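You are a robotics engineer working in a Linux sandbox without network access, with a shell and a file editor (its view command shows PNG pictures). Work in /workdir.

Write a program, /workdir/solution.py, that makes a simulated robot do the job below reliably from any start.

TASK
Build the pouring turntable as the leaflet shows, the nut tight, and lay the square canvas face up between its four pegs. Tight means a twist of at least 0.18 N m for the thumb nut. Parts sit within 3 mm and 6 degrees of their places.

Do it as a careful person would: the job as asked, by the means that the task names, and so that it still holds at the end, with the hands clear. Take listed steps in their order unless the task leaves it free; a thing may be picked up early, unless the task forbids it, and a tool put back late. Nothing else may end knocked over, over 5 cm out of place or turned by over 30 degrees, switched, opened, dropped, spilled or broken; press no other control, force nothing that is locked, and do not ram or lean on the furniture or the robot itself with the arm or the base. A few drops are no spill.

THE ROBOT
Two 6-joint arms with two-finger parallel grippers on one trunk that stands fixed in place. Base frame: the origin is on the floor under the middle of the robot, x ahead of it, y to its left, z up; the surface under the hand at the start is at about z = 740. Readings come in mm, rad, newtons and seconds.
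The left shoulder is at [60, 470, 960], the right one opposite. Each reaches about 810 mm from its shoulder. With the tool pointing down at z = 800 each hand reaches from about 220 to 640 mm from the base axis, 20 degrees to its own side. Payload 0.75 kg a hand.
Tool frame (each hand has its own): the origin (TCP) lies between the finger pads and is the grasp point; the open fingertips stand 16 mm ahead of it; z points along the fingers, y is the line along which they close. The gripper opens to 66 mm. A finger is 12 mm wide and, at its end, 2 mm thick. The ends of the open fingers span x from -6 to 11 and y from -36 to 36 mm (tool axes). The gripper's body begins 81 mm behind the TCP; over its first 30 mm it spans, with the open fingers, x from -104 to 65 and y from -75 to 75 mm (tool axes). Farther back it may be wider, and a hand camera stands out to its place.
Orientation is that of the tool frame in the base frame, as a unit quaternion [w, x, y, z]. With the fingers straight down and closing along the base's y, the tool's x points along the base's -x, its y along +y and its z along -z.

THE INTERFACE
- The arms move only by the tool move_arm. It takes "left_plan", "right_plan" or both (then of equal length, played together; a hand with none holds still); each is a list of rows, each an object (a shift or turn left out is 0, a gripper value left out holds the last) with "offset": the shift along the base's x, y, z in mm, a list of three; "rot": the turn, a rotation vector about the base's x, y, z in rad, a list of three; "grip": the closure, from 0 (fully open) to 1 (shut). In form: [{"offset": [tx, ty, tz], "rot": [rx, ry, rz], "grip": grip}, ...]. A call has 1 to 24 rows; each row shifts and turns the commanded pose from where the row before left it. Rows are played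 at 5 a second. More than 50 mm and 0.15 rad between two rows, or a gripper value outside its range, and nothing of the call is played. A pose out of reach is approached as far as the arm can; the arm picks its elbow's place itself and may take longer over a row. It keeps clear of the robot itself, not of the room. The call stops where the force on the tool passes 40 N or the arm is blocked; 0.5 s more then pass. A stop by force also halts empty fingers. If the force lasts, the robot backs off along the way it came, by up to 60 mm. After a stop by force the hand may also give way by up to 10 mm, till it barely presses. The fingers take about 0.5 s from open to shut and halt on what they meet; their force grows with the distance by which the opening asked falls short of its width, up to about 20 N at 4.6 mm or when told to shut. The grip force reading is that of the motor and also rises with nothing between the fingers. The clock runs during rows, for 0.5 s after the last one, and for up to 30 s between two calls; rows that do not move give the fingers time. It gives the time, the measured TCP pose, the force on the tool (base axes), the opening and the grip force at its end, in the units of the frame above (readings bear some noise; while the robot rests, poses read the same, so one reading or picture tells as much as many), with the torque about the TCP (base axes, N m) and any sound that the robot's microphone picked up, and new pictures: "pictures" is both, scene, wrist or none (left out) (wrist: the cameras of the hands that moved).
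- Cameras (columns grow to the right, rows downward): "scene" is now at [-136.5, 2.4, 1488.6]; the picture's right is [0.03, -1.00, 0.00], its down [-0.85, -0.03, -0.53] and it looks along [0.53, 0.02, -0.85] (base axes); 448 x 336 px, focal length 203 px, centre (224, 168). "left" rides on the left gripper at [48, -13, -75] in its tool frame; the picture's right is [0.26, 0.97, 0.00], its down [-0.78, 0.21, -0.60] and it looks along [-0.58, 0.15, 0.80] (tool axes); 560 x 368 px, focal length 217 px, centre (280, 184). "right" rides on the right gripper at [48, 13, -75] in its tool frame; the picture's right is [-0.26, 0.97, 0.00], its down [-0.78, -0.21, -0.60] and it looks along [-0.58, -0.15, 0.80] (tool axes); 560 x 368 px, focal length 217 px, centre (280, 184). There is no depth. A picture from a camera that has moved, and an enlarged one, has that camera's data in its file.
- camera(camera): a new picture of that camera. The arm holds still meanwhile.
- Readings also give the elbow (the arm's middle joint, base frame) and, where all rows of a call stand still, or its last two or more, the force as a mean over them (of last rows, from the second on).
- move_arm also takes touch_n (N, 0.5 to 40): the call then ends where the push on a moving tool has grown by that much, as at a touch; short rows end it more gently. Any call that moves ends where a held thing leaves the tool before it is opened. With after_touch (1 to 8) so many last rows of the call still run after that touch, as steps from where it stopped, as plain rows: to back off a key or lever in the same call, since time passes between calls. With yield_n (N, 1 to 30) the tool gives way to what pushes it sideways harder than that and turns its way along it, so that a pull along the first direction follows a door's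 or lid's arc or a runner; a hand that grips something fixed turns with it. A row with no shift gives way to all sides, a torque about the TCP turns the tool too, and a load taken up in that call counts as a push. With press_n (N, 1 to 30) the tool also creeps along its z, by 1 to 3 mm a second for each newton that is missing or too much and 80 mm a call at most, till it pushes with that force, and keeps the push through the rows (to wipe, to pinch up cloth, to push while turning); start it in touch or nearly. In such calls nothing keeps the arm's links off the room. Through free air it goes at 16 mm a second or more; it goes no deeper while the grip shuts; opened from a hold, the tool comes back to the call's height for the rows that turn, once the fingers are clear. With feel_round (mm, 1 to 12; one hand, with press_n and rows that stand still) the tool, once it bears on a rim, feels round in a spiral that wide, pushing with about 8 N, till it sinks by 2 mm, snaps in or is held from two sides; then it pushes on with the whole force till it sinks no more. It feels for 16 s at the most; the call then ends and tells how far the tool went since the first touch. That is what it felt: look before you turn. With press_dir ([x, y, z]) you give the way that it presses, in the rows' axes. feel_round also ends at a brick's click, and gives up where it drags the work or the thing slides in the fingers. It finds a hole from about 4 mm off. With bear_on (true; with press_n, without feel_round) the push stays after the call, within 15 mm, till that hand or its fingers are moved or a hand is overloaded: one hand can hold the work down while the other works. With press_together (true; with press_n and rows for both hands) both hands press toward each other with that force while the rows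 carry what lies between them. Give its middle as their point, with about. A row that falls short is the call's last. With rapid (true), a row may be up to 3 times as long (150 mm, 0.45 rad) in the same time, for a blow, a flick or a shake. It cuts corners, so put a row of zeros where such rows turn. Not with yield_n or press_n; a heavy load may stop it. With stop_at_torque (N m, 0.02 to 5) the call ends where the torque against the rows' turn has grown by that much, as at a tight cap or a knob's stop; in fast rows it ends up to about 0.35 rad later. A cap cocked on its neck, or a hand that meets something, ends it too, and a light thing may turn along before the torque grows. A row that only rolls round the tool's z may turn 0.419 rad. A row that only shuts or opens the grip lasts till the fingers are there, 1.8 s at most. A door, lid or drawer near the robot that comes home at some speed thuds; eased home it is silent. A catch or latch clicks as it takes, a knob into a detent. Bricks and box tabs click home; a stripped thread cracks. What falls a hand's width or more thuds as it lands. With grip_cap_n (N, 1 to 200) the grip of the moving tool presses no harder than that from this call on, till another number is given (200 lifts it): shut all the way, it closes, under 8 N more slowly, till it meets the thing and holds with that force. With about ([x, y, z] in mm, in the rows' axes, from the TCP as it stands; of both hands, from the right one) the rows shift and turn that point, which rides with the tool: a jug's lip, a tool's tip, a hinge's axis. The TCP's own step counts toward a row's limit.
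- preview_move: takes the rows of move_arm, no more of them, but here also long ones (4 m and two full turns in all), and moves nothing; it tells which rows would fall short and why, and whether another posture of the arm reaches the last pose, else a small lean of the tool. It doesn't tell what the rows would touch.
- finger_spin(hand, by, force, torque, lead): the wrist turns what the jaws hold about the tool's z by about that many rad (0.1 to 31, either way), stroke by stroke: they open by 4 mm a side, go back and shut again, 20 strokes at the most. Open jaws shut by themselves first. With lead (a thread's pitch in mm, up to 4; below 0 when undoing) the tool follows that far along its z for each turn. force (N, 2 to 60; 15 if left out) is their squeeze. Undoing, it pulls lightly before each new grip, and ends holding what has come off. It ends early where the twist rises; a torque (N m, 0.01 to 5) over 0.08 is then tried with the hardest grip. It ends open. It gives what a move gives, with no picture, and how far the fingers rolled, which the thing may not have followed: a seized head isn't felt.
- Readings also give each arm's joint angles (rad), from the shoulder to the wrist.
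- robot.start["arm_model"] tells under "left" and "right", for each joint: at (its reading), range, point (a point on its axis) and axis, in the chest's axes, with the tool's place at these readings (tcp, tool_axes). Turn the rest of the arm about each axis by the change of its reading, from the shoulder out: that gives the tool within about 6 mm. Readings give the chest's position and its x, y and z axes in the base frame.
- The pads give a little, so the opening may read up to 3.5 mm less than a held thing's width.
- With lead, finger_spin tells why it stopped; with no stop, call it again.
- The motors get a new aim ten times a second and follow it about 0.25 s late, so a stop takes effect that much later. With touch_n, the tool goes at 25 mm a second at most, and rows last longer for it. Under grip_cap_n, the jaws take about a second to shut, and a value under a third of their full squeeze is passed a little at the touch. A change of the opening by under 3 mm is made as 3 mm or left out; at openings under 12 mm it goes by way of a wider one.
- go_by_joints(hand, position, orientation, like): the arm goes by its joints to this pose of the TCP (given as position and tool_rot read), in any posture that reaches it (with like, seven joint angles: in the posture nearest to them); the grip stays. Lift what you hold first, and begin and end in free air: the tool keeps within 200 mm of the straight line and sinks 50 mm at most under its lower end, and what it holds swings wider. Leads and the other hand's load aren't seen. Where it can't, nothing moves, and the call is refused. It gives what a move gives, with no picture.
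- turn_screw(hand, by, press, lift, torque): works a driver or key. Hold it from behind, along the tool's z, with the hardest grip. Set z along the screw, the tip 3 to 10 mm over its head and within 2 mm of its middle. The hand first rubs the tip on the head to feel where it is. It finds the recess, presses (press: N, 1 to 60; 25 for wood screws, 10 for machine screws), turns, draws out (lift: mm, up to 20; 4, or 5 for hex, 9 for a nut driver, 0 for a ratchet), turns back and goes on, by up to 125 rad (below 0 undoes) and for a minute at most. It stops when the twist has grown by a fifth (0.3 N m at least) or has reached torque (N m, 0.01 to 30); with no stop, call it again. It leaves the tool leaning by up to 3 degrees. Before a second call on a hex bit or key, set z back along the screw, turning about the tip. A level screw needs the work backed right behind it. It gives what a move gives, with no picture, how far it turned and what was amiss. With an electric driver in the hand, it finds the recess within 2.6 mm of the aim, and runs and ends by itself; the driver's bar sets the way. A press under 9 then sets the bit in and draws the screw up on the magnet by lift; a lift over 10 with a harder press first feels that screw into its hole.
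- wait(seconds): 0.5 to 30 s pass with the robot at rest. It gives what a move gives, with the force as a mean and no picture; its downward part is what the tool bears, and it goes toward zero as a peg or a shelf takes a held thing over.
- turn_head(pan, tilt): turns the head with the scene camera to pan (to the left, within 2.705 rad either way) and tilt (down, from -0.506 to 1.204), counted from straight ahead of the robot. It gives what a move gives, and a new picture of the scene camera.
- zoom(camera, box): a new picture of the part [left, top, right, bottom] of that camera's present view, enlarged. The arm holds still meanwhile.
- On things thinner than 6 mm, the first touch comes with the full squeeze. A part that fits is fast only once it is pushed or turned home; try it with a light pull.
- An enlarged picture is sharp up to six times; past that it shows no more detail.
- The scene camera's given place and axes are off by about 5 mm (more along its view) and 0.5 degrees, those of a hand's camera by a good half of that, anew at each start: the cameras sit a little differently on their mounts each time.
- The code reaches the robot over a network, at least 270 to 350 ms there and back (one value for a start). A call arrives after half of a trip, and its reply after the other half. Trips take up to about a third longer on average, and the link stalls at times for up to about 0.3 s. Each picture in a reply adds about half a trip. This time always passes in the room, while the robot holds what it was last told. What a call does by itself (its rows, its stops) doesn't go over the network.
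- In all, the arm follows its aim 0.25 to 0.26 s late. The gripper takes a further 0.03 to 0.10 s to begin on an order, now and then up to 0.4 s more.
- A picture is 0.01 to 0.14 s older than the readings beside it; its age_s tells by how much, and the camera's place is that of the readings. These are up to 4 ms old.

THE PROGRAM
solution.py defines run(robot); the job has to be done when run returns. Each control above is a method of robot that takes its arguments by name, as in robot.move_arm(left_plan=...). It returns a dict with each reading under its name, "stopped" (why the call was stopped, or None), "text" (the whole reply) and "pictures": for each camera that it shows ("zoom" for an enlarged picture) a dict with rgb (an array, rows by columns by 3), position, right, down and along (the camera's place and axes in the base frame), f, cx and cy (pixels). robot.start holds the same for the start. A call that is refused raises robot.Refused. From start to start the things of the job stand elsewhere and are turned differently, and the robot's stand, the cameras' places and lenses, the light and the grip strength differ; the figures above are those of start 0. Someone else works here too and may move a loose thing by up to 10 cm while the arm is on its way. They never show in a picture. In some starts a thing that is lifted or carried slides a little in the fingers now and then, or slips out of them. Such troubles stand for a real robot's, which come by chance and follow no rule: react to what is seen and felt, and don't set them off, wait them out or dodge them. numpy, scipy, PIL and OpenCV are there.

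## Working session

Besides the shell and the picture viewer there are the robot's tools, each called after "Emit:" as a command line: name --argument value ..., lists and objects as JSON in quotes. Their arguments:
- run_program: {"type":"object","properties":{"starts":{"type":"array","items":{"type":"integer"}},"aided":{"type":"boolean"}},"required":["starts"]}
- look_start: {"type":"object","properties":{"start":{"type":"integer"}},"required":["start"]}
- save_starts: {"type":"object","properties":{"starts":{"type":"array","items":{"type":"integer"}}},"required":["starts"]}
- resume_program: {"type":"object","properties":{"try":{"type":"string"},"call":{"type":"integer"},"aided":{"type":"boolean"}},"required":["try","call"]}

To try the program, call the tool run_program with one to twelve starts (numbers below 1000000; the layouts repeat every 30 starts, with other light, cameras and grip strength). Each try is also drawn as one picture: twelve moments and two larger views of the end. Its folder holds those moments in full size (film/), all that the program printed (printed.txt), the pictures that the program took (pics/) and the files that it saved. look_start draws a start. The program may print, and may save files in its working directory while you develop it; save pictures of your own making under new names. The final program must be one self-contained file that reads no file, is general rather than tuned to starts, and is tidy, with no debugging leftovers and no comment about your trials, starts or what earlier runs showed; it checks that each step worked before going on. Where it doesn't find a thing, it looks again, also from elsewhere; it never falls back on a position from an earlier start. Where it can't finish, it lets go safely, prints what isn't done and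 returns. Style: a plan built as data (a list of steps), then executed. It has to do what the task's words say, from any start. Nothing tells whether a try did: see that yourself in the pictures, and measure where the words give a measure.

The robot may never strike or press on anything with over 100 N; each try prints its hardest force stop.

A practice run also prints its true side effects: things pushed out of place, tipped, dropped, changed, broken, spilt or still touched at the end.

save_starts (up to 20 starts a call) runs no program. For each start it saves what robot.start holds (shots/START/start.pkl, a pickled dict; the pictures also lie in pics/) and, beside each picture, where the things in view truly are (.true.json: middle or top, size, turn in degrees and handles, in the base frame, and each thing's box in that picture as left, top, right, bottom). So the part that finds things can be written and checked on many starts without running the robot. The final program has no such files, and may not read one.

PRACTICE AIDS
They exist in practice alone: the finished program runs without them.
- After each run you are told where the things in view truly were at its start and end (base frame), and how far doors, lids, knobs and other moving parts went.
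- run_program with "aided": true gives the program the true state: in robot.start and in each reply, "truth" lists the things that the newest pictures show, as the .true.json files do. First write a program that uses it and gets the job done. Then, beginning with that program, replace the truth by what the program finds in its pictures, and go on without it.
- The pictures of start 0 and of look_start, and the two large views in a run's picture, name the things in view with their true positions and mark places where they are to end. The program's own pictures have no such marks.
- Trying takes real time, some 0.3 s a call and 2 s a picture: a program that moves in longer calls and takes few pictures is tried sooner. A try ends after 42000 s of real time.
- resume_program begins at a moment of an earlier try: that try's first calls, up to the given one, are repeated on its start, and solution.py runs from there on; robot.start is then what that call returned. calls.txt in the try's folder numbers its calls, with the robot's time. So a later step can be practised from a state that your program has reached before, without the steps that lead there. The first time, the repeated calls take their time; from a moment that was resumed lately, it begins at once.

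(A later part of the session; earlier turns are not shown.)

```bash
cd /workdir && cat src/85_skills.py
```

```text
# ---------------------------------------------------------------- working

NUT_TORQUE = 0.25                       # N m
STROKES, STROKE = 30, 2.75              # how many at the most; how far the wrist rolls to either side


class Builder:
    """The robot's skills at this bench."""

    def __init__(self, robot):
        self.robot, self.bench = robot, Bench(robot)
        self.world = self.bench.world
        self.threaded = False       # whether the nut's thread has taken on the stud

    # ------------------------------------------------------------ checking

    def see(self, hand, *things, close_up=False, covered=()):
        """Looks at things, twice if need be, and fails if one is not where it should be.

        The hub and the foot, and any hidden part of the turntable, may fail so long as another part is made out.
        Those given as covered may fail if they are mostly hidden.
        """
        for holder in self.bench.hands:
            if holder.held in things:
                self.check_grip(holder)
                pads = inverse(holder.held.local) @ pose(t=PAD)
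                self.world.loosen(holder.held, [0.3, 0, 0.3, 0.003, 0.01, 0.003], pads)
        things = covered + things
        wanted = list(dict.fromkeys(one for thing in things for one in (thing.root, thing)))
        views = []
        for zoomed in (close_up, not close_up):
            matches = self.bench.look(hand, *wanted, close_up=zoomed)
            views.append(self.bench.view)
            made_out = {thing.root for thing, match in matches.items() if match}
            excused = lambda thing: (matches[thing].seen < 0.4 and (thing in covered or thing.root in made_out)
                                     or thing.name in ("hub", "foot") and thing.root in made_out)
            lost = [thing for thing in things if not (matches[thing] or excused(thing))]
            if not lost:
                return matches
        for thing in lost:
            if thing.parent is None or (thing.name in ("peg", "nut") and thing.root is not thing):
                self.bench.decoys.append((thing.name, thing.pose))
                rolled = thing.parent is None and self.bench.stop_rolling(hand, thing)
                self.bench.lose(thing)
                self.bench.discover([] if rolled else views, thing)
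        raise Trouble(f"the {lost[0].name} is not where it should be")

    @staticmethod
    def grips(hand):
        return -5 < hand.arm.gap - GRIPS[hand.held.name].width < 2

    def check_grip(self, hand):
        if not self.grips(hand):
            raise Trouble(f"the {hand.held.name} is not in the fingers")

    def gauge(self, hand, thing, seat, yaws):
        """How high a thing stands in its seat, by a close look at it; None if it is not there."""
        keyed, middle = bool(thing.shape.period), shift(z=thing.shape.face[2] / 2)
        spread = [0.3, 0.3, 2, 0.02 + 0.05 * keyed, 0.02 + 0.03 * keyed, 0.05 * keyed]
        guesses = [seat.place @ shift(z=z) @ turn_z(yaw) for z in np.arange(0, seat.depth + 2, 3) for yaw in yaws]
        doubt = [3, 3, 5, 0.03 + 0.05 * keyed, 0.03 + 0.03 * keyed, 0.1 * keyed]
        self.world.put(thing, seat.base, guesses[0], doubt, middle)
        try:
            self.see(hand, seat.base)
            self.bench.look(hand, thing, close_up=True)
        finally:
            self.bench.forget(thing)
        scores = []
        for guess in guesses:
            self.world.put(thing, seat.base, guess, spread, middle)
            match = self.world.fit(self.bench.view, thing, spread, commit=False)
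            scores.append(match.score * bool(match))
        if max(scores) < 0.45:
            dlog('   gauge', thing.name, np.array(scores[:12]), 'NONE', tr(thing.name))
            self.bench.forget(thing)
            return None
        self.world.put(thing, seat.base, guesses[np.argmax(np.array(scores) > max(scores) - 0.025)], spread, middle)
        self.world.fit(self.bench.view, thing, spread)
        dlog('   gauge', thing.name, np.array(scores[:12]), seat.miss(thing), _err(thing))
        return seat.miss(thing)[2]

    def find_in_seat(self, name, seat):
        """After a mishap: how high a part that was lost, or was let go there, stands in its seat; else None."""
        suspects = [thing for thing in self.bench.all(name) if not thing.known or apart(thing.pose, seat.pose) < 10]
        thing = max(suspects, key=lambda thing: thing.known, default=None)
        if thing is None or any(hand.held for hand in self.bench.hands):
            return None
        self.world.put(thing, seat.base, seat.place, np.zeros(6))
        try:
            hand = self.bench.watch([thing], 110 + thing.shape.radius, self.bench.hands)
        finally:
            self.bench.forget(thing)
        height = self.gauge(hand, thing, seat, np.arange(0, thing.shape.period, 0.1) if thing.shape.period else [0])
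        if height is None:
            self.bench.discover([self.bench.view], thing)
            if thing.known and apart(thing.pose, seat.pose) < 3 and tilt(thing.pose) < 0.2:
                self.world.hand_over(thing, seat.base)
                return seat.miss(thing)[2]
        return height

    # ------------------------------------------------------------ taking and putting

    def approach(self, hand, thing, hold, gap, way=UP):
        """Brings the open hand down to a hold on a thing, by sight."""
        goal = lambda height: pose(t=height * way) @ thing.pose @ hold
        self.bench.make_way(hand)
        self.bench.travel(hand, goal(40), gap)
        self.see(hand, thing)
        hand.hover(goal(32))
        hand.go(goal(11))
        hand.hover(goal(8))
        self.see(hand, covered=(thing,))
        self.bench.suspects.add(thing)
        *aside, sunk = hand.settle(goal(0))
        dlog('   left', np.r_[aside, sunk])
        if math.hypot(*aside) > 3 or sunk < -2.5:
            raise Trouble(f"the {hand.side} hand does not get to the {thing.name}")

    def slip_in(self, hand, thing, hold, gap):
        """Brings the open hand to a hold on a thing from the side, by sight."""
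        goal = lambda distance: backed_off(thing.pose @ hold, distance)
        self.bench.travel(hand, shift(z=25) @ goal(55), gap)
        self.see(hand, thing)
        hand.go(goal(48))
        hand.hover(goal(42))
        self.see(hand, thing)
        self.bench.suspects.add(thing)
        hand.go(goal(4))
        hand.hover(goal(0))

    def seize(self, move):
        """Grips a thing from above."""
        hand, thing = move.hand, move.thing
        self.approach(hand, thing, move.hold, GRIPS[thing.name].opening, move.way)
        if thing.name == "washer" and not self.bench.is_on_rib(thing.pose):
            hand.touch_down()
        off = apply(inverse(hand.tool.pose), apply(thing.pose @ move.hold, PAD)) - PAD
        self.grasp(move, shift(off[0], 0, off[2]), [0.8, 0.25, 0.6, 0.01, 0.03, 0.01])

    def pick(self, move):
        self.seize(move)
        move.hand.rise(35, move.way)
        self.check_grip(move.hand)

    def grasp(self, move, off, spread, askew=0):
        """Shuts the fingers on a thing; askew is how much wider than itself it may at first hold them."""
        hand, thing = move.hand, move.thing
        hand.set_gap(0)
        if not -5 < hand.arm.gap - GRIPS[thing.name].width < 2 + askew:
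            hand.set_gap(max(hand.arm.gap + 10, GRIPS[thing.name].opening))
            raise Trouble(f"the {thing.name} is not between the fingers")
        hand.held, hand.hold = thing, move.hold
        self.world.put(thing, hand.tool, off @ inverse(move.hold), spread, move.hold @ pose(t=PAD))

    def aim(self, hand, seat):
        """Gives the tool's pose, as a function of the height at which the held thing is over its seat."""
        thing = hand.held
        cost, turn = plan_put(hand, thing, inverse(thing.local), seat, hand.arm.q)
        if math.isinf(cost):
            raise Trouble(f"the {thing.name} cannot be put down as it is held")
        return lambda height: shift(z=height) @ seat.pose @ turn @ inverse(thing.local)

    def lower(self, hand, seat, glide):
        """Lowers the held thing into its seat step by step; False if it meets something on the way.

        glide is the upward force that the arm's friction shows on a free way down.
        """
        offset = lambda: seat.pose[:3, 3] - hand.held.pose[:3, 3]
        heights = [-offset()[2]]
        dlog('   lower', round(glide))
        while heights[-1] > seat.drop + 0.6:
            inside = heights[-1] < seat.depth - 4
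            hand.trim(offset() * (0.3 if inside else 0.8), min(heights[-1] - seat.drop + 0.5, 5 if inside else 2.5))
            heights.append(-offset()[2])
            LOG[-1] += f' | {heights[-1]:.1f} e{np.linalg.norm(offset()[:2]):.1f} F{hand.arm.force[2]:.0f}'
            stuck = lambda steps, progress: len(heights) > steps and heights[-1 - steps] - heights[-1] < progress
            if hand.arm.force[2] > glide + (2 if stuck(1, 0.3) else 4.5) or stuck(5, 2):
                return heights[-1] < seat.home
        return True

    def insert(self, hand, seat, tries=4):
        """Carries the held thing to its seat and lowers it in."""
        thing, goal = hand.held, self.aim(hand, seat)
        both = [thing] if seat.base is None else [seat.base, thing]
        self.bench.make_way(hand)
        self.bench.travel(hand, goal(seat.depth + 30))
        for again in range(tries):
            if again:
                hand.rise(seat.depth + 30 - seat.miss(thing)[2])
            self.see(hand, *both, close_up=True)
            if np.linalg.norm(step_between(hand.tool.pose, goal(0))[3:]) > 0.2:     # it sits askew in the fingers
                dlog('   askew', step_between(hand.tool.pose, goal(0)))
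                goal = self.aim(hand, seat)
                self.bench.travel(hand, goal(seat.depth + 30))
                self.see(hand, *both, close_up=True)
            hand.go(goal(seat.depth + 12))
            glide = max(hand.arm.force[2], 1.0)
            hand.hover(goal(seat.depth + 10))
            self.see(hand, *both, close_up=True)
            hand.settle(goal(seat.depth + 3), 0.6)
            went_in = self.lower(hand, seat, glide)
            if not went_in and seat.base is not None:
                hand.feel_in()
                dlog('   felt', seat.miss(thing))
                went_in = self.lower(hand, seat, glide)
            self.bench.let_spin(0.02)
            if went_in and seat.push:
                went_in = self.has_entered(hand, seat)
                if went_in and self.push_home(hand, seat, goal(0), seat.push) < 3.5:
                    return
            if went_in:
                self.see(hand, *both)
                *aside, height = seat.miss(thing)
                dlog('   miss', seat.miss(thing))
                caught = height < seat.depth - 1 or seat.base is None
                if height < seat.home + 0.5 and math.hypot(*aside) < (3 if caught else 1.3):
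                    return
        raise Trouble(f"the {thing.name} does not go into its place")

    def has_entered(self, hand, seat):
        """Whether the held peg has begun to go in, rather than tipped the turntable by standing on the rim."""
        self.world.loosen(self.bench["hub"], [0, 0, 0.5, 0.04, 0.04, 0])
        try:
            self.see(hand, seat.base, hand.held)
            dlog('   entered', seat.miss(hand.held), 'tilt %.2f rotor %.3f' % (tilt(inverse(seat.pose) @ hand.held.pose), tilt(seat.pose)))
            return seat.miss(hand.held)[2] < seat.depth - 2.5 and tilt(inverse(seat.pose) @ hand.held.pose) < 0.2
        finally:
            self.bench.level_turntable()

    def push_home(self, hand, seat, goal, force):
        """Pushes a part into a tight seat, following the seat as it gives; gives how far it stays out."""
        given = seat.pose @ seat.give
        short = hand.push(given @ inverse(seat.pose) @ goal, -force * given[:3, 2])
        self.bench.level_turntable()
        return short

    def seat_in(self, thing, seat):
        """Takes a thing to be right in its seat, turned as it is."""
        keyed = bool(thing.shape.period)
        turn = turn_z(keyed * heading(inverse(seat.pose) @ thing.pose))
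        if seat.base is None:
            self.world.put(thing, None, shift(*seat.miss(thing)[:2] @ seat.place[:2, :2].T) @ seat.place @ turn,
                           [3, 3, 0.3, 0.003, 0.003, 0.03 * keyed])
        else:
            self.world.put(thing, seat.base, seat.place @ turn, [0.2, 0.2, 2, 0.004, 0.004, 0.02 * keyed])

    def let_go(self, hand, seat):
        thing = hand.held
        hand.arm.relax()
        hand.set_gap(GRIPS[thing.name].opening)
        hand.held = None
        self.seat_in(thing, seat)

    def is_down(self, hand, thing, seat):
        """Whether a part lies right down in its seat."""
        height = self.gauge(hand, thing, seat, [heading(inverse(seat.pose) @ thing.pose) * bool(thing.shape.period)])
        if height is not None and height < 2:
            self.world.pin(thing, 2, seat.place[2, 3], 0.15)
            return True
        return False

    def put(self, hand, seat):
        """Puts the held thing into its seat, and checks from above that it lies there."""
        thing = hand.held
        self.insert(hand, seat)
        self.let_go(hand, seat)
        hand.rise(seat.depth + 25)
        if seat.base is None:
            self.see(hand, thing)
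        elif not self.is_down(hand, thing, seat):
            height = self.find_in_seat(thing.name, seat)
            if height is None:
                raise Trouble(f"the {thing.name} did not stay in its place")
            if height > 2:
                self.press_down(self.bench.occupant(thing.name, seat), seat)

    def press_down(self, thing, seat):
        """Pushes down a part that hangs in its seat, with a fingertip on either side of its middle."""
        dlog('press down')
        self.seat_in(thing, seat)
        room, gap, over = Room(self.world), 16, shift(z=seat.depth + 4)
        hold = tool_pose((0, 0, thing.shape.face[2] + 4))
        _, turn, hand = min((easiest(hand, room, hand.cloud(gap), seat.pose @ over, ALL_ROUND, hold) + (hand,)
                             for hand in self.bench.hands), key=lambda plan: plan[0])
        self.approach(hand, seat.base, seat.place @ over @ turn @ hold, gap)
        if seat.push:
            self.push_home(hand, seat, seat.pose @ turn @ hold, 1.3 * seat.push)
        else:
            hand.feel_in()
            self.bench.let_spin(0.05)
        hand.rise(seat.depth + 25)
        hand.set_gap(40)
        if not self.is_down(hand, thing, seat):
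            raise Trouble(f"the {thing.name} is not right down")

    def take(self, name, seat, leans=LEANS):
        """Gets a thing of this name into a hand so that it can go into its seat; gives that hand."""
        hand = next((hand for hand in self.bench.hands if hand.held), None) or self.take_up(name, seat, leans)
        if hand.held.name != name:
< truncated lines 300-314 >
...    may_be_tipped = name in TOPPLERS and not self.bench.in_block(thing) or self.bench.doubted.get(thing)
            if (may_be_tipped or not move and name in SMALL_PARTS) and thing not in examined:
                examined.append(thing)
                self.bench.examine(thing)
                continue
            if not move and tilt(thing.pose) > 0.4:
                move = plan_righting(self.bench, thing, seat, leans)
            if move:
                dlog('move', name, move.hand.side, round(move.cost, 2), 'lean', round(lean_of(move.hold), 2))
                self.pick(move)
                return move.hand
            if limit > BARELY:
                break
            if not (self.drag_out(thing, seat) or self.relay(thing, seat, leans)):
                limit = 3 * BARELY
        raise Trouble(f"the {name} cannot be brought to its place")

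    def pass_over(self, giver, seat, leans):
        """Holds a tipped part upright for the other hand, which takes it from above; gives that hand."""
        thing, taker = giver.held, self.bench.other(giver)
        _, meeting = plan_meeting(self.bench, giver, thing, giver.hold, seat, leans)
        if meeting is None:
            raise Trouble(f"the {thing.name} cannot be passed to the other hand")
        self.see(giver, thing)
        self.bench.make_way(giver)
        self.bench.travel(giver, meeting @ inverse(thing.local))
        giver.hover(meeting @ inverse(thing.local))
        giver.gripper.makes_way = False
        move = plan_move(self.bench, thing, thing.pose, seat, leans, turns_beside(thing, giver.hold), 2 * BARELY)
        if move is None:
            raise Trouble(f"the {thing.name} cannot be taken over")
        dlog('pass', meeting[:3, 3], giver.arm.q, round(move.cost, 2))
        self.seize(move)
        giver.held = None
        giver.arm.relax()
        giver.set_gap(GRIPS[thing.name].opening)
        giver.go(giver.tool.pose @ shift(z=-45))
        giver.gripper.makes_way = True
        self.bench.park(giver)
        self.check_grip(taker)
        return taker

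    def drag_out(self, arm, seat):
        """Draws a cross arm that has no room for a grip round it to a better place, if it can."""
        drag = arm.shape.period and plan_drag(self.bench, arm, seat)
        if not drag:
            return False
        hand, hold, way = drag
        dlog('drag', hand.side, way)
        self.approach(hand, arm, shift(z=3) @ hold, 0)
        start = hand.tool.pose
        hand.nudge((0, 0, -4))
        hand.go(pose(t=way) @ hand.tool.pose, speed=5, **LIGHT_PRESS)
        hand.arm.relax()
        arm.local = pose(t=(hand.tool.pose[:3, 3] - start[:3, 3]) * (1, 1, 0)) @ arm.local
        self.world.loosen(arm, [4, 4, 0, 0, 0, 0.15])
        hand.rise(45)
        self.see(hand, arm)
        return True

    def relay(self, thing, seat, leans):
        """Sets a thing down where it can be gripped anew for its seat, if it can."""
        for stop in free_seats(self.bench, thing, seat.pose)[:40:2]:
            move = plan_move(self.bench, thing, stop.pose, seat, leans) and plan_move(self.bench, thing, thing.pose, stop)
            if move:
                dlog('relay', move.hand.side, stop.pose[:2, 3])
                self.pick(move)
                self.put(move.hand, stop)
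                return True
        return False

    # ------------------------------------------------------------ the steps' skills

    def find_parts(self):
        self.bench.survey()
        if not self.bench["foot"].known:
            raise Trouble("no foot is to be found")

    def mount(self, name, seat):
        height = self.find_in_seat(name, seat)
        thing = self.bench.occupant(name, seat)
        if height is None:
            self.put(self.take(name, seat), seat)
        elif height > 2 and thing.shape.period:
            self.world.hand_over(thing, None)
            self.put(self.take(name, seat), seat)
        elif height > 2:
            self.press_down(thing, seat)

    def slide_foot(self):
        """Slides the foot by its hub to where both hands can work on it."""
        foot, hub = self.bench["foot"], self.bench["hub"]
        for _ in range(3):
            shove = plan_shove(self.bench)
            if shove is None:
                return
            hand, hold, way = shove
            dlog('shove', hand.side, way)
            self.approach(hand, hub, hold, GRIPS["hub"].opening)
            start = hand.tool.pose
            try:
                hand.set_gap(0)
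                hand.haul(pose(t=way) @ start)
            finally:
                hand.arm.relax()
                hand.set_gap(hand.OPEN)
                foot.local = pose(t=(hand.tool.pose[:3, 3] - start[:3, 3]) * (1, 1, 0)) @ foot.local
                self.world.loosen(foot, [4, 4, 0, 0, 0, 0])
            hand.rise(45)
            self.see(hand, foot, hub)

    def set_on_stud(self, name, seat):
        """Sets the nut on the tip of the stud. If it slides down instead of resting on the thread, it is turned over."""
        nut, start = self.bench[name], seat.place @ shift(z=seat.depth - 1)
        height = self.find_in_seat(name, seat)
        for _ in range(3):
            if height is not None and (self.threaded or height > 3.3):
                self.threaded = True
                return
            if height is not None:
                flipped = nut.pose @ shift(z=nut.shape.height) @ turn_y(math.pi)
                self.world.put(nut, None, flipped, [2, 2, 1, 0.01, 0.01, 0])
            self.threaded = False
            hand = self.take(name, seat, UPRIGHT)
            self.insert(hand, Seat(seat.base, start, depth=3, home=2.8, drop=-1), tries=1)
            self.let_go(hand, Seat(seat.base, start))
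            hand.rise(35)
            height = self.gauge(hand, nut, seat, [0])
            if height is None:
                raise Trouble("the nut does not stay on the stud")
        raise Trouble("the nut's thread does not take")

    def tighten(self, name, seat):
        """Screws the nut tight with one hand, while the other keeps the turntable still."""
        nut = self.bench[name]
        move, (arm, hold) = plan_tightening(self.bench)
        hand, helper = move.hand, self.bench.other(move.hand)
        dlog('tighten', hand.side, round(move.cost, 2))
        self.approach(helper, arm, hold, BRACE_GAP)
        helper.set_gap(GRIPS[arm.name].width + 8)
        helper.gripper.makes_way = False
        self.approach(hand, nut, move.hold, GRIPS[name].opening)
        twist = self.spin_tight(hand, nut, seat)
        hand.rise(35)
        if not self.is_down(hand, nut, seat):
            raise Trouble("the nut is not right down")
        print(f"The nut is tight at {twist:.2f} N m.")
        helper.gripper.makes_way = True
        helper.arm.relax()
        helper.set_gap(BRACE_GAP)
        self.bench.park(hand)
        helper.rise(40)
        self.bench.level_turntable()
        arms = [self.bench[name] for name in ARMS]
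        self.see(self.bench.watch(arms, 220, [helper]), *arms)
        self.bench.park(helper)

    def spin_tight(self, hand, nut, seat):
        """Turns the nut stroke by stroke till it takes the full twist; gives that twist."""
        (_, hold), = holds(nut, UPRIGHT)
        frictions = []
        for _ in range(STROKES):
            if seat.miss(hand.tool)[2] < 21:
                hand.rise(6)
            hand.roll(-STROKE)
            frictions.append(abs(hand.arm.twist))
            self.see(hand, nut, close_up=True)
            dlog('   nut', seat.miss(nut), tr('nut', 'hub', 'blue arm'), 'tool', seat.miss(hand.tool), 'friction %.2f' % frictions[-1])
            goal = pose(t=nut.pose[:3, 3]) @ turn_z(heading(hand.tool.pose @ inverse(hold))) @ hold
            hand.hover(shift(z=np.clip(hand.tool.pose[2, 3] - goal[2, 3], 1, 10)) @ goal, 2)
            hand.settle(goal, 0.6)
            height = seat.miss(nut)[2]
            twist = self.stroke(hand, height > 3, min(np.median(frictions), 0.2))
            hand.arm.relax()
            hand.set_gap(GRIPS["nut"].opening + 4)
            self.world.put(nut, seat.base, seat.place @ shift(z=max(0, height - 0.4)), [0.2, 0.2, 1, 0.005, 0.005, 0])
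            self.bench.let_spin(0.05)
            if twist >= NUT_TORQUE:
                return twist
        raise Trouble("the nut does not get tight")

    @staticmethod
    def stroke(hand, runs_free, friction):
        """Grips the nut and turns it till the wrist is at its end or the nut is tight.

        A nut that runs free is turned in one go and kept down on its thread, else part by part.
        Gives the lesser of the last two twists that the wrist bore beyond its own friction.
        """
        hand.set_gap(0)
        twists, part, options = [0, 0], *((2 * STROKE, LIGHT_PRESS) if runs_free else (0.42, {}))
        dlog('   stroke', hand.arm.gap, 'tool', hand.tool.pose[:3, 3])
        while hand.arm.gap > GRIPS["nut"].width - 5:
            if hand.arm.q[5] > STROKE - 0.1 or min(twists[-2:]) >= NUT_TORQUE:
                return min(twists[-2:])
            if hand.roll(min(STROKE, hand.arm.q[5] + (0.14 if twists[-1] > 0.6 * NUT_TORQUE else part)), **options):
                break
            twists.append(hand.arm.twist - friction)
            LOG[-1] += f' | {twists[-1]:.2f} g{hand.arm.gap} z{hand.tool.pose[2,3]:.1f}'
        raise Trouble("the nut is not between the fingers")

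    def take_canvas(self, seat):
        """Slips a hand over the canvas's edge and lifts it, with the other hand ready to watch its seat."""
        canvas = self.bench["canvas"]
        move, start = plan_canvas_move(self.bench, seat)
        hand = move.hand
        dlog('canvas', hand.side, round(move.cost, 2), start[:3, 3], start[:3, 2])
        self.slip_in(hand, canvas, start, hand.OPEN)
        level = shift(z=CANVAS_LIFT) @ canvas.pose @ move.hold
        self.bench.canvas_way = level, canvas.pose @ start
        self.grasp(move, np.eye(4), [3, 0.5, 4, 0.04, 0.06, 0.04], askew=15)
        hand.go(level, speed=6)
        self.check_grip(hand)
        return hand

    def lay_canvas(self, name, seat):
        """Lowers the canvas between the pegs, as seen by both hands' cameras, and draws the hand out from under it."""
        canvas, pegs = self.bench[name], self.bench.all("peg")
        height = self.find_in_seat(name, seat)
        if height is not None and height < 2 and seat.twist(canvas) < 0.07:
            return
        if height is not None:
            self.world.hand_over(canvas, None)
        if not canvas.known:
            raise Trouble("no canvas is to be found")
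        hand = next((hand for hand in self.bench.hands if hand.held), None) or plan_canvas_move(self.bench, seat)[0].hand
        watcher = self.bench.watch(pegs, 250, [self.bench.other(hand)])
        watcher.gripper.makes_way = False
        self.see(watcher, seat.base, *pegs, close_up=True)
        if not hand.held:
            hand = self.take_canvas(seat)
        goal = self.aim(hand, seat)
        self.bench.travel(hand, goal(seat.depth + 25))
        for height in (seat.depth + 20, seat.depth + 6, seat.depth + 4, 8, 2):
            self.see(watcher, canvas, close_up=True, covered=(seat.base,))
            self.see(hand, canvas, covered=(seat.base,))
            dlog('   canvas', seat.miss(canvas), round(tilt(canvas.pose), 3), round(seat.twist(canvas), 3), hand.arm.force, tr('canvas'))
            hand.hover(goal(height), 1.5)
        hand.nudge((0, 0, -3))
        self.see(watcher, canvas, close_up=True, covered=(seat.base,))
        dlog('   canvas', seat.miss(canvas), round(tilt(canvas.pose), 3), round(seat.twist(canvas), 3), hand.arm.force, tr('canvas'))
        self.let_go(hand, seat)
        self.world.loosen(canvas, [1, 1, 0, 0.01, 0.01, 0.02])
        hand.go(backed_off(hand.tool.pose, 50))
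        self.bench.park(hand)
        if not self.is_down(watcher, canvas, seat) or seat.twist(canvas) > 0.07:
            raise Trouble("the canvas is not right down")
        dlog('   canvas', seat.miss(canvas), round(tilt(canvas.pose), 3), round(seat.twist(canvas), 3), tr('canvas'))
        watcher.gripper.makes_way = True
        self.bench.park(watcher)

    # ------------------------------------------------------------ after a mishap

    def set_down(self, hand):
        """Puts the part that a hand holds on the bare table, by touch."""
        thing = hand.held
        self.world.put(thing, hand.tool, inverse(hand.hold), np.zeros(6))
        stops = free_seats(self.bench, thing, hand.tool.pose)
        if lean_of(hand.hold) > 1:
            rest = tool_pose((0, 0, thing.shape.radius)) @ thing.local
            stops = [Seat(None, stop.place @ rest, turns=[pose()]) for stop in stops]
        stop = next((stop for stop in stops if plan_put(hand, thing, inverse(thing.local), stop)[0] < BARELY), None)
        if stop is None:
            raise Trouble(f"there is no place to put the {thing.name} down")
        goal = self.aim(hand, stop)
        self.bench.travel(hand, goal(70))
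        hand.go(goal(20 + 0.3 * thing.shape.radius))
        self.lower(hand, stop, max(hand.arm.force[2], 1.0))
        self.let_go(hand, stop)
        hand.withdraw()
        self.bench.lose(thing)

    def put_canvas_back(self, hand):
        """Takes the canvas back by the way it came."""
        level, start = self.bench.canvas_way
        self.bench.travel(hand, level)
        hand.go(start, speed=6)
        hand.arm.relax()
        hand.set_gap(hand.OPEN)
        self.bench.lose(hand.held)
        hand.held = None
        hand.go(backed_off(start, 55))

    def is_caught(self, thing):
        """Whether this is the nut on its stud or a peg in its hole, so that lifting it might lift the turntable."""
        x, y, z = apply(inverse(self.bench["hub"].pose), thing.pose[:3, 3])
        return (thing.name == "nut" and math.hypot(x, y) < 4 and z < SHAPES["hub"].height + 3.5
                or thing.name == "peg" and abs(math.hypot(x, y) - HOLE_REACH) < 7 and 15 < z < 36)

    def clear_hands(self, keep=""):
        """Takes both hands out of the work. They put down what they hold, unless it is the part to keep."""
        for hand in self.bench.hands:
            hand.mishaps.append(hand.tool.pose)
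            hand.arm.relax()
            if hand.held and (hand.arm.gap < 3 or self.is_caught(hand.held)):
                self.bench.lose(hand.held)
                hand.held = None
            if not hand.held and hand.squeezing and hand.arm.gap >= 3:
                hand.set_gap(hand.arm.gap + 15)
            hand.withdraw()
            hand.gripper.makes_way = True
        self.bench.level_turntable()
        for hand in self.bench.hands:
            if hand.held and not (hand.held.name == keep and self.grips(hand)):
                self.bench.make_way(hand)
                (self.put_canvas_back if hand.held.name == "canvas" else self.set_down)(hand)
        for hand in self.bench.hands:
            self.bench.park(hand)
```

```bash
cd /workdir && sed -n 294,320p src/85_skills.py; cat src/90_plan.py; cat src/80_plans.py
```

```text
            raise Trouble(f"the {thing.name} is not right down")

    def take(self, name, seat, leans=LEANS):
        """Gets a thing of this name into a hand so that it can go into its seat; gives that hand."""
        hand = next((hand for hand in self.bench.hands if hand.held), None) or self.take_up(name, seat, leans)
        if hand.held.name != name:
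            raise Trouble(f"the {hand.side} hand still holds the {hand.held.name}")
        return self.pass_over(hand, seat, leans) if lean_of(hand.hold) > 1 else hand

    def take_up(self, name, seat, leans):
        """Lifts the loose thing of this name that is easiest to bring to the seat; gives the hand."""
        examined, limit = [], BARELY
        for _ in range(6):
            loose = [thing for thing in self.bench.all(name) if thing.known and thing.parent is None]
            if not loose:
                raise Trouble(f"no {name} is to be found")
            loose = list(filter(self.bench.is_on_turntable, loose)) or loose
            moves = [plan_move(self.bench, thing, thing.pose, seat, leans, limit=limit) for thing in loose]
            move = min(filter(None, moves), key=lambda move: move.cost + 3 * tilt(move.thing.pose), default=None)
            thing = move.thing if move else loose[0]
            may_be_tipped = name in TOPPLERS and not self.bench.in_block(thing) or self.bench.doubted.get(thing)
            if (may_be_tipped or not move and name in SMALL_PARTS) and thing not in examined:
                examined.append(thing)
                self.bench.examine(thing)
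                continue
            if not move and tilt(thing.pose) > 0.4:
                move = plan_righting(self.bench, thing, seat, leans)


# ---------------------------------------------------------------- the job

@dataclass
class Step:
    """One step of the job; if it places a part, with the part that bears it and its seat there."""
    what: str
    skill: object
    part: str = ""
    base: str = ""
    seat: Seat = None

    def seat_on(self, bench):
        return replace(self.seat, base=bench[self.base])

    def carry_out(self, builder):
        self.skill(builder, *((self.part, self.seat_on(builder.bench)) if self.part else ()))

    def holds(self, bench):
        return not self.part or bench.occupant(self.part, self.seat_on(bench)) is not None


# A push on a cross arm's end tips the hub on its spindle; this is that motion, seen from the end hole.
TIPPING = shift(-70, 0, -21) @ turn_y(0.095) @ shift(70, 0, 21)

PLAN = [
    Step("find the parts", Builder.find_parts),
    Step("put the thrust bearing on the spindle", Builder.mount, "bearing", "foot",
         Seat(None, shift(z=30), depth=32, home=25)),
    Step("put the hub on the spindle", Builder.mount, "hub", "foot",
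         Seat(None, shift(z=41), depth=21, home=14)),
    Step("slide the foot within reach of both hands", Builder.slide_foot),
    Step("put the blue arm on the stud", Builder.mount, "blue arm", "hub",
         Seat(None, shift(z=28) @ turn_z(0.45), depth=23, home=14, turns=QUARTER_TURNS)),
    Step("put the pink arm across it", Builder.mount, "pink arm", "blue arm",
         Seat(None, turn_z(math.pi / 2), depth=16, home=4, turns=HALF_TURNS)),
    Step("put the washer on the stud", Builder.mount, "washer", "hub",
         Seat(None, shift(z=42), depth=9, home=11, drop=6)),
    Step("set the thumb nut on the stud", Builder.set_on_stud, "nut", "hub", Seat(None, shift(z=44), depth=7)),
    Step("screw the thumb nut tight", Builder.tighten, "nut", "hub", Seat(None, shift(z=44), depth=7)),
    *[Step(f"put a peg into the {which} hole of the {arm}", Builder.mount, "peg", arm,
           Seat(None, end @ shift(HOLE_REACH, 0, 2), depth=12, home=6.5, push=18, give=TIPPING))
      for arm in ARMS for which, end in zip(("first", "second"), HALF_TURNS[::-1])],
    Step("lay the canvas between the pegs", Builder.lay_canvas, "canvas", "blue arm",
         Seat(None, shift(z=26), depth=14, turns=QUARTER_TURNS)),
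]
TRIES = 6       # for each step


def run(robot):
    builder, mishaps = Builder(robot), (Trouble, robot.Refused, np.linalg.LinAlgError)
    finished, failures, unsure = set(), [0] * len(PLAN), False
    while pending := [n for n, step in enumerate(PLAN) if n not in finished or not step.holds(builder.bench)]:
        n = pending[0]
        if failures[n] == TRIES:
            with contextlib.suppress(*mishaps):
                builder.clear_hands()
            print("Not done:", "; ".join(PLAN[n].what for n in pending))
            return
        try:
            if unsure:
                dlog('== recover')
                builder.clear_hands(keep=PLAN[n].part if failures[n] < 2 or PLAN[n].part == "canvas" else "")
                builder.find_parts()
                unsure = False
                continue
            dlog('==', PLAN[n].what, PLAN[n].part)
            finished.discard(n)
            PLAN[n].carry_out(builder)
            finished.add(n)
        except mishaps as mishap:
            dlog('!! TROUBLE', mishap)
            print(f"Trying to {PLAN[n].what}: {mishap}.")
            failures[n] += 1
            unsure = True
    print("The turntable is built and the canvas lies on it.")
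# ---------------------------------------------------------------- choosing grasps and places

@dataclass
class Grip:
    """How a kind of thing is held from above."""
    width: float
    tips: float             # how far the fingertips stay above its underside
    along: tuple = (0,)     # how far the pads may be from its middle

    @property
    def opening(self):
        return self.width + 15


GRIPS = {"bearing": Grip(35, 2), "hub": Grip(48, 9), "blue arm": Grip(30, 1.5, (0, -27, 27)),
         "pink arm": Grip(30, 1.5, (-30, 30)), "washer": Grip(24, 0.5), "nut": Grip(27, 1),
         "peg": Grip(28, 14), "canvas": Grip(17, 0)}
UPRIGHT, LEANS = (0,), (0, 0.15, -0.15, 0.3, -0.3, 0.45, -0.45, 0.6, -0.6)
ALL_ROUND = [turn_z(a) for a in np.arange(24) * math.pi / 12]
QUARTER_TURNS, HALF_TURNS = ALL_ROUND[::6], ALL_ROUND[::12]
BRACE_GAP, CANVAS_LIFT = 54.0, 55.0
BARELY = 10.0       # the strain of a pose that will only just do, and is not planned for


@dataclass
class Seat:
    """Where a thing goes, with heights over that place."""
    base: Thing | None
    place: np.ndarray
    depth: float = 0.0      # where it begins to go in
    home: float = 2.0       # from where it would slide home by itself
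    drop: float = 0.5       # where it is let go
    turns: list = field(default_factory=lambda: ALL_ROUND)
    push: float = 0.0       # the force that a tight fit takes
    give: np.ndarray = field(default_factory=pose)      # how the seat gives way under that push

    @property
    def pose(self):
        return self.place if self.base is None else self.base.pose @ self.place

    def miss(self, thing):
        return apply(inverse(self.pose), thing.pose[:3, 3])

    def twist(self, thing):
        """How far a thing is turned from the nearest of the turns in which it belongs here."""
        return abs(wrap(heading(inverse(self.pose) @ thing.pose), 2 * math.pi / len(self.turns)))


@dataclass
class Move:
    """A way to take a thing to its seat."""
    cost: float
    hand: Hand
    thing: Thing
    hold: np.ndarray        # the tool in the thing's frame
    way: np.ndarray = field(default_factory=lambda: UP)     # by which the hand comes and goes


def holds(thing, leans, deeper=0.0):
    """The tool's poses on a thing, but for turns about its axis, each with what its lean costs."""
    grip = GRIPS[thing.name]
    for along, lean in itertools.product(grip.along, leans):
        height = grip.tips - deeper + 4 * math.cos(lean) + 5 * abs(math.sin(lean))
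        yield 2 * abs(lean) + 0.15 * (abs(along) - abs(grip.along[0])), tool_pose((along, 0, height), 0, lean)


def lean_of(hold):
    return math.pi - tilt(hold)


def turns_on(thing, source):
    """The turns about a thing's axis with which the fingers can shut on it at the pose source."""
    if thing.shape.period:
        return HALF_TURNS
    if math.sin(tilt(source)) > 0.4:
        return [turn_z(math.atan2(source[2, 1], source[2, 0])) @ turn for turn in HALF_TURNS]
    return ALL_ROUND


def strain(hand, room, cloud, T, heights=(1.5, 40), since=None, way=UP):
    """How hard it is for a hand to work between two heights on a way from this pose; infinite if it cannot.

    since is the posture that it comes from with a load, if that matters.
    """
    path = [hand.joints_for(pose(t=z * way) @ T) for z in np.linspace(*heights, 1 + math.ceil(np.ptp(heights) / 14))]
    if any(q is None for q in path):
        return math.inf
    low, margin, spare = path[0], min(map(hand.kinematics.margin, path)), math.inf
    for q in path:
        spare = min(spare, room.clearance(hand, q, cloud))
        if spare < -2:
            return math.inf
    swing = 0 if since is None else abs(low[3] - since[3])
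    return (4 * max(0, 0.45 - margin) + 0.3 * max(0, 4 - spare) + 0.05 * abs(low[5]) + 1.5 * max(0, swing - 2)
            + 2 * min(hand.mishaps_near(T), 2) + BARELY * (spare < 0.5 or margin < 0.08))


def easiest(hand, room, cloud, base, turns, hold, **how):
    """The turn of a hold about a base that strains a hand least, after that strain."""
    return min(((strain(hand, room, cloud, base @ turn @ hold, **how), turn) for turn in turns), key=lambda o: o[0])


def plan_put(hand, thing, hold, seat, since=None):
    """The turn in which a thing that is held thus goes into a seat most easily, after its strain."""
    return easiest(hand, Room(hand.world, [thing]), hand.cloud(GRIPS[thing.name].opening), seat.pose, seat.turns, hold,
                   heights=(seat.drop + 3, seat.depth + 30), since=since)


def turns_beside(thing, hold):
    """The turns with which the fingers can shut on a thing that the other hand has by this hold."""
    if thing.shape.period:
        return HALF_TURNS
    return [turn_z(math.atan2(hold[1, 1], hold[0, 1]) + aside) @ turn for turn in HALF_TURNS for aside in (0, 0.2, -0.2)]


def plan_move(bench, thing, source, seat, leans=LEANS, turns=None, limit=BARELY):
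    """The easiest way to take a thing from the pose source to a seat; None if there is none."""
    room = Room(bench.world, [] if np.allclose(source, thing.pose) else [thing])
    best, way = Move(limit, None, None, None), bench.way_out(thing, source)
    for hand in bench.free_hands():
        cloud = hand.cloud(GRIPS[thing.name].opening)
        for cost, hold in holds(thing, leans, 3.5 * bench.is_on_rib(source)):
            if cost < best.cost:
                taking, turn = easiest(hand, room, cloud, source, turns or turns_on(thing, source), hold, way=way)
                taking += 30 * max(0, lean_of(source @ turn @ hold) - 0.62)
                if cost + taking < best.cost:
                    cost += taking + plan_put(hand, thing, hold, seat)[0]
                    if cost < best.cost:
                        best = Move(cost, hand, thing, turn @ hold, way)
    return best if best.hand else None


def plan_meeting(bench, giver, thing, hold, seat, leans):
    """Where a hand holds a tipped part upright for the other one to take: the cost and the part's pose."""
    room, cloud = Room(bench.world, [thing]), giver.cloud(GRIPS[thing.name].opening)
    places = [shift(x, y, z) @ turn for x in (330, 420) for y in (-90, 0, 90) for z in (910, 960, 1010, 1060)
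              for turn in ALL_ROUND[::2]]
    costs = [strain(giver, room, cloud, T @ hold, (-25, 25)) + (T[2, 3] - 910) / 100
             + max(0, (T @ hold)[1, 2] * giver.sign) * 5 for T in places]
    as_it_is, least, meeting = (giver.arm.q, giver.gripper.makes_way, giver.gripper.shape), 2 * BARELY, None
    try:
        giver.gripper.makes_way, giver.gripper.shape = False, gripper_shape(GRIPS[thing.name].width - 2)
        for n in np.argsort(costs)[:12]:
            if costs[n] < BARELY <= least:
                giver.arm.q = giver.joints_for(places[n] @ hold)
                if move := plan_move(bench, thing, places[n], seat, leans, turns_beside(thing, hold), least - costs[n]):
                    least, meeting = costs[n] + move.cost, places[n]
    finally:
        giver.arm.q, giver.gripper.makes_way, giver.gripper.shape = as_it_is
    return least, meeting


def righting_moves(bench, thing, source):
    """The ways to grip a part that lies tipped at the pose source so that its top stays free, the easiest first."""
    room, moves = Room(bench.world, [] if np.allclose(source, thing.pose) else [thing]), []
    turns, way = turns_on(thing, source), bench.way_out(thing, source)
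    for hand, slant, side in itertools.product(bench.hands, (0, 0.3, -0.3, 0.6, -0.6), (1, -1)):
        lean = tilt(source) + slant
        hold = tool_pose((22 * side * bool(thing.shape.period), 0, thing.shape.middle - (lean > 2.4)), 0, side * lean)
        cost, turn = easiest(hand, room, hand.cloud(GRIPS[thing.name].opening), source, turns, hold, way=way)
        if 1.4 < lean < 2.9 and cost < BARELY and lean_of(source @ turn @ hold) < 0.7:
            moves.append(Move(cost + abs(slant) + 2 * abs(lean - 1.8), hand, thing, turn @ hold, way))
    return sorted(moves, key=lambda move: move.cost)


def plan_righting(bench, thing, seat, leans):
    """The way to lift a part that lies tipped, so that it can be passed to the other hand; None if there is none."""
    least, best = 2 * BARELY, None
    for move in righting_moves(bench, thing, thing.pose):
        if least >= BARELY:
            cost, _ = plan_meeting(bench, move.hand, thing, move.hold, seat, leans)
            least, best = (cost, move) if cost < least - 1 else (least, best)
    return best


def edge_hold(aside, yaw, roll, pitch=0.0, lift=0.0):
    """The tool on the canvas, with a finger on each face, pointing in from one side."""
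    return shift(68, aside, 8.5 + lift) @ turn_z(yaw) @ turn_y(-math.pi / 2 - pitch) @ turn_z(roll)


def plan_canvas_move(bench, seat):
    """The way to take the canvas to its seat, and the tool's pose on it before the fingers shut.

    The hand points downward at first, since its body would otherwise meet the table.
    """
    canvas, room = bench["canvas"], Room(bench.world)
    best, best_start = Move(math.inf, None, None, None), None
    for hand, aside, share, roll in itertools.product(bench.hands, (-58, -48, -38, 38, 48, 58), (1, 0.5, 0),
                                                      (-math.pi / 2, math.pi / 2)):
        yaw, cloud = share * math.atan2(aside, 68), hand.cloud(hand.OPEN)
        hold = edge_hold(aside, yaw, roll)
        if plan_put(hand, canvas, hold, seat)[0] >= best.cost:
            continue
        for turn in QUARTER_TURNS:
            lifted = hand.joints_for(shift(z=CANVAS_LIFT) @ canvas.pose @ turn @ hold)
            if lifted is None:
                continue
            putting = 0.6 * (1 - share) + abs(aside) / 100 + plan_put(hand, canvas, hold, seat, lifted)[0]
            for pitch in (0.05, 0.3, 0.4, 0.5) if putting < best.cost else ():
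                start = turn @ edge_hold(aside, yaw, roll, pitch, min(45 * pitch, 20 - 20 * pitch))
                cost = (putting + 2 * pitch + strain(hand, room, cloud, canvas.pose @ start, (0, 0))
                        + strain(hand, room, cloud, backed_off(canvas.pose @ start), (0, 40)))
                if cost < best.cost:
                    best, best_start = Move(cost, hand, canvas, turn @ hold), start
    if best_start is None:
        raise Trouble("the canvas cannot be brought to its place")
    return best, best_start


def plan_brace(bench, hand):
    """How a hand keeps the turntable still, clear of the other hand: the cost, the cross arm and the hold on it."""
    room, cloud, plans = Room(bench.world), hand.cloud(BRACE_GAP), [(math.inf, None, None)]
    over_foot = inverse(bench["foot"].pose)
    for name, turn, lean, yaw in itertools.product(ARMS, HALF_TURNS, (0.7, 0.8, 0.9, 1.0, 1.15), (0, 0.25, -0.25)):
        hold = turn @ tool_pose((88, 0, 6), yaw, lean)
        T = bench[name].pose @ hold
        spare = min(solid.distance(apply(over_foot @ T, cloud[0])).min() for solid in SHAPES["spinning hand"].solids)
        if spare > 8:
            plans.append((strain(hand, room, cloud, T) + abs(yaw) + 0.05 * max(0, 30 - spare), bench[name], hold))
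    return min(plans, key=lambda plan: plan[0])


def plan_tightening(bench):
    """Shares out the work on the nut: the move of the hand that turns it, and the brace of the other."""
    nut, plans = bench["nut"], []
    (_, hold), = holds(nut, UPRIGHT)
    for hand in bench.hands:
        turning, turn = easiest(hand, Room(bench.world), hand.cloud(GRIPS["nut"].opening), nut.pose, ALL_ROUND, hold)
        bracing, *brace = plan_brace(bench, bench.other(hand))
        plans.append((Move(turning + bracing, hand, nut, turn @ hold), brace))
    move, brace = min(plans, key=lambda plan: plan[0].cost)
    if math.isinf(move.cost):
        raise Trouble("the turntable cannot be held still")
    return move, brace


def plan_view(bench, hands, things, distance):
    """The hand, and its pose, whose camera sees these things best from that far."""
    middle = np.mean([apply(thing.pose, (0, 0, thing.shape.height)) for thing in things], 0)
    room, plans = Room(bench.world), []
    for hand, turn, lean in itertools.product(hands, ALL_ROUND[::2], (0, 0.3, -0.3, 0.6, -0.6)):
        T = turn @ turn_y(math.pi + lean) @ hand.camera.local
        T = pose(T[:3, :3], middle - distance * T[:3, :3] @ (0, -0.4, 0.92)) @ inverse(hand.camera.local)
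        cost = strain(hand, room, hand.cloud(hand.OPEN), T, (-12, 12))
        if cost < BARELY:
            true_joints, hand.arm.q = hand.arm.q, hand.joints_for(T)
            seen = np.mean([bench.world.outline(hand.camera.wide, thing)[2] for thing in things])
            hand.arm.q = true_joints
            plans.append((cost + 0.5 * abs(lean) - 3 * seen, hand, T))
    if not plans:
        raise Trouble(f"the {things[0].name} cannot be looked at")
    return min(plans, key=lambda plan: plan[0])[1:]


def free_seats(bench, thing, near):
    """Places on the bare table for a thing, the roomiest and nearest first."""
    room, turn = Room(bench.world, [thing]), turn_z(math.pi / 2 * bool(thing.shape.period))
    places = [shift(x, y, TABLE) @ turn for x in range(max(260, bench.front + 45), 540, 30) for y in range(-420, 421, 30)]
    spares = [min(*(room.distances(footprint(thing, shift(z=z) @ T)).min() for z in (0, 40)),
                  apart(T, bench["foot"].pose) - 110) for T in places]
    ranked = sorted((apart(T, near) - 5 * min(spare, 45), n) for n, (T, spare) in enumerate(zip(places, spares))
                    if spare > 15)
    return [Seat(None, places[n], drop=4 if thing.name == "washer" else 0.5, home=5 if thing.name == "washer" else 2,
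                 turns=HALF_TURNS if thing.shape.period else ALL_ROUND) for _, n in ranked]


def awkwardness(bench, place):
    """How hard it would be to build on a foot that stands at this place."""
    left, right = (hand.reach_to(place) for hand in bench.hands)
    overhang = max(0, max(bench.front, 220) + 72 - place[0])
    return 6 * max(0, right - 560) + 3 * max(0, left - 620) + 20 * max(0, min(left, right) - 565) + 0.3 * overhang ** 2


def plan_shove(bench):
    """How to slide the foot by its hub to a better place: the hand, its hold and the way; None to leave it."""
    foot, hub = bench["foot"], bench["hub"]
    room = Room(bench.world, [thing for thing in bench.stock if thing.root is foot])
    start, options = foot.pose[:3, 3], []
    pegs = [peg.pose for peg in bench.all("peg") if peg.parent is None]
    crowding = lambda place: 3 * max(0, 150 - min([apart(place, peg) for peg in pegs] + [150]))
    as_it_is = awkwardness(bench, start) + crowding(start)
    for x, y in itertools.product(range(290, 500, 10), range(-140, 121, 10)):
        way = np.array([x - start[0], y - start[1], 0])
        cost = 130 + 0.4 * np.linalg.norm(way) + awkwardness(bench, (x, y)) + crowding((x, y))
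        if cost < as_it_is:
            spare = room.distances(np.linspace(start, start + way, 12) + (0, 0, 8), 130.0) - 70
            cost += 3 * max(0, 30 - spare[-1]) + 6 * max(0, min(15, spare[0]) - spare.min())
            if spare.min() > min(6, spare[0] - 1) and cost < as_it_is:
                options.append((cost, way))
    for _, way in sorted(options, key=lambda option: option[0]):
        plans = []
        for hand, (cost, hold), side in itertools.product(bench.hands, holds(hub, LEANS), (-1, 1)):
            T = pose(t=hub.pose[:3, 3]) @ turn_z(math.atan2(way[1], way[0]) + side * math.pi / 2) @ hold
            cloud = hand.cloud(GRIPS["hub"].opening)
            cost += sum(strain(hand, room, cloud, pose(t=share * way) @ T) for share in (0, 0.5, 1))
            plans.append((cost, hand, inverse(hub.pose) @ T))
        cost, hand, hold = min(plans, key=lambda plan: plan[0])
        if cost < 6:
            return hand, hold, way
    return None


def plan_drag(bench, arm, seat):
    """How to draw a cross arm to a free place by a fingertip in its middle hole: hand, hold and way, or None."""
    room, corner = Room(bench.world, [arm]), np.array([-2.5, 0, 16])
    hole = apply(arm.pose, (0, 0, 7))
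    hole[2] += 7 * (not shows_notch(arm.name, arm.pose))
    can_be_taken = lambda T: plan_move(bench, arm, T, seat) if tilt(T) < 1 else righting_moves(bench, arm, T)
    spare = lambda way: min(room.distances(footprint(arm, pose(t=share * way) @ arm.pose)).min() for share in (0.5, 1))
    ends = [x for x in hole[0] + (0, 30, -30, 60, -60, -90) if max(262, bench.front + 35) <= x < 520]
    ends = (262, 272, 282, 295) if hole[0] < 262 else ends
    ways = [np.array([x - hole[0], y, 0]) for x in ends for y in (0, -25, 25, -50, 50, -75, 75, -100, -130)]
    best, plan = math.inf, None
    for way in (way for way in ways if way.any() and spare(way) > 2):
        pulling = np.linalg.norm(way) / 20 - 0.3 * min(spare(way), 22)
        short = way * (1 - 6 / np.linalg.norm(way))
        if pulling < best and not can_be_taken(pose(t=short) @ arm.pose):
            pulling += BARELY
        for hand, lean, yaw in itertools.product(bench.hands, (0.4, 0.5, 0.6, 0.3), (0, 0.3, -0.3, 0.6, -0.6, 1.2, -1.2)):
            cost = pulling + abs(yaw) + max(lean - 0.4, 10 * (0.4 - lean))
            if cost < best:
                T = pose(t=hole) @ turn_z(yaw) @ shift(1.2, 0, -2.5) @ turn_y(math.pi + lean) @ pose(t=-corner)
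                cost += sum(strain(hand, room, hand.cloud(0), pose(t=share * way) @ T) for share in (0, 0.5, 1))
                if cost < best:
                    best, plan = cost, (hand, inverse(arm.pose) @ T, way)
    return plan
```

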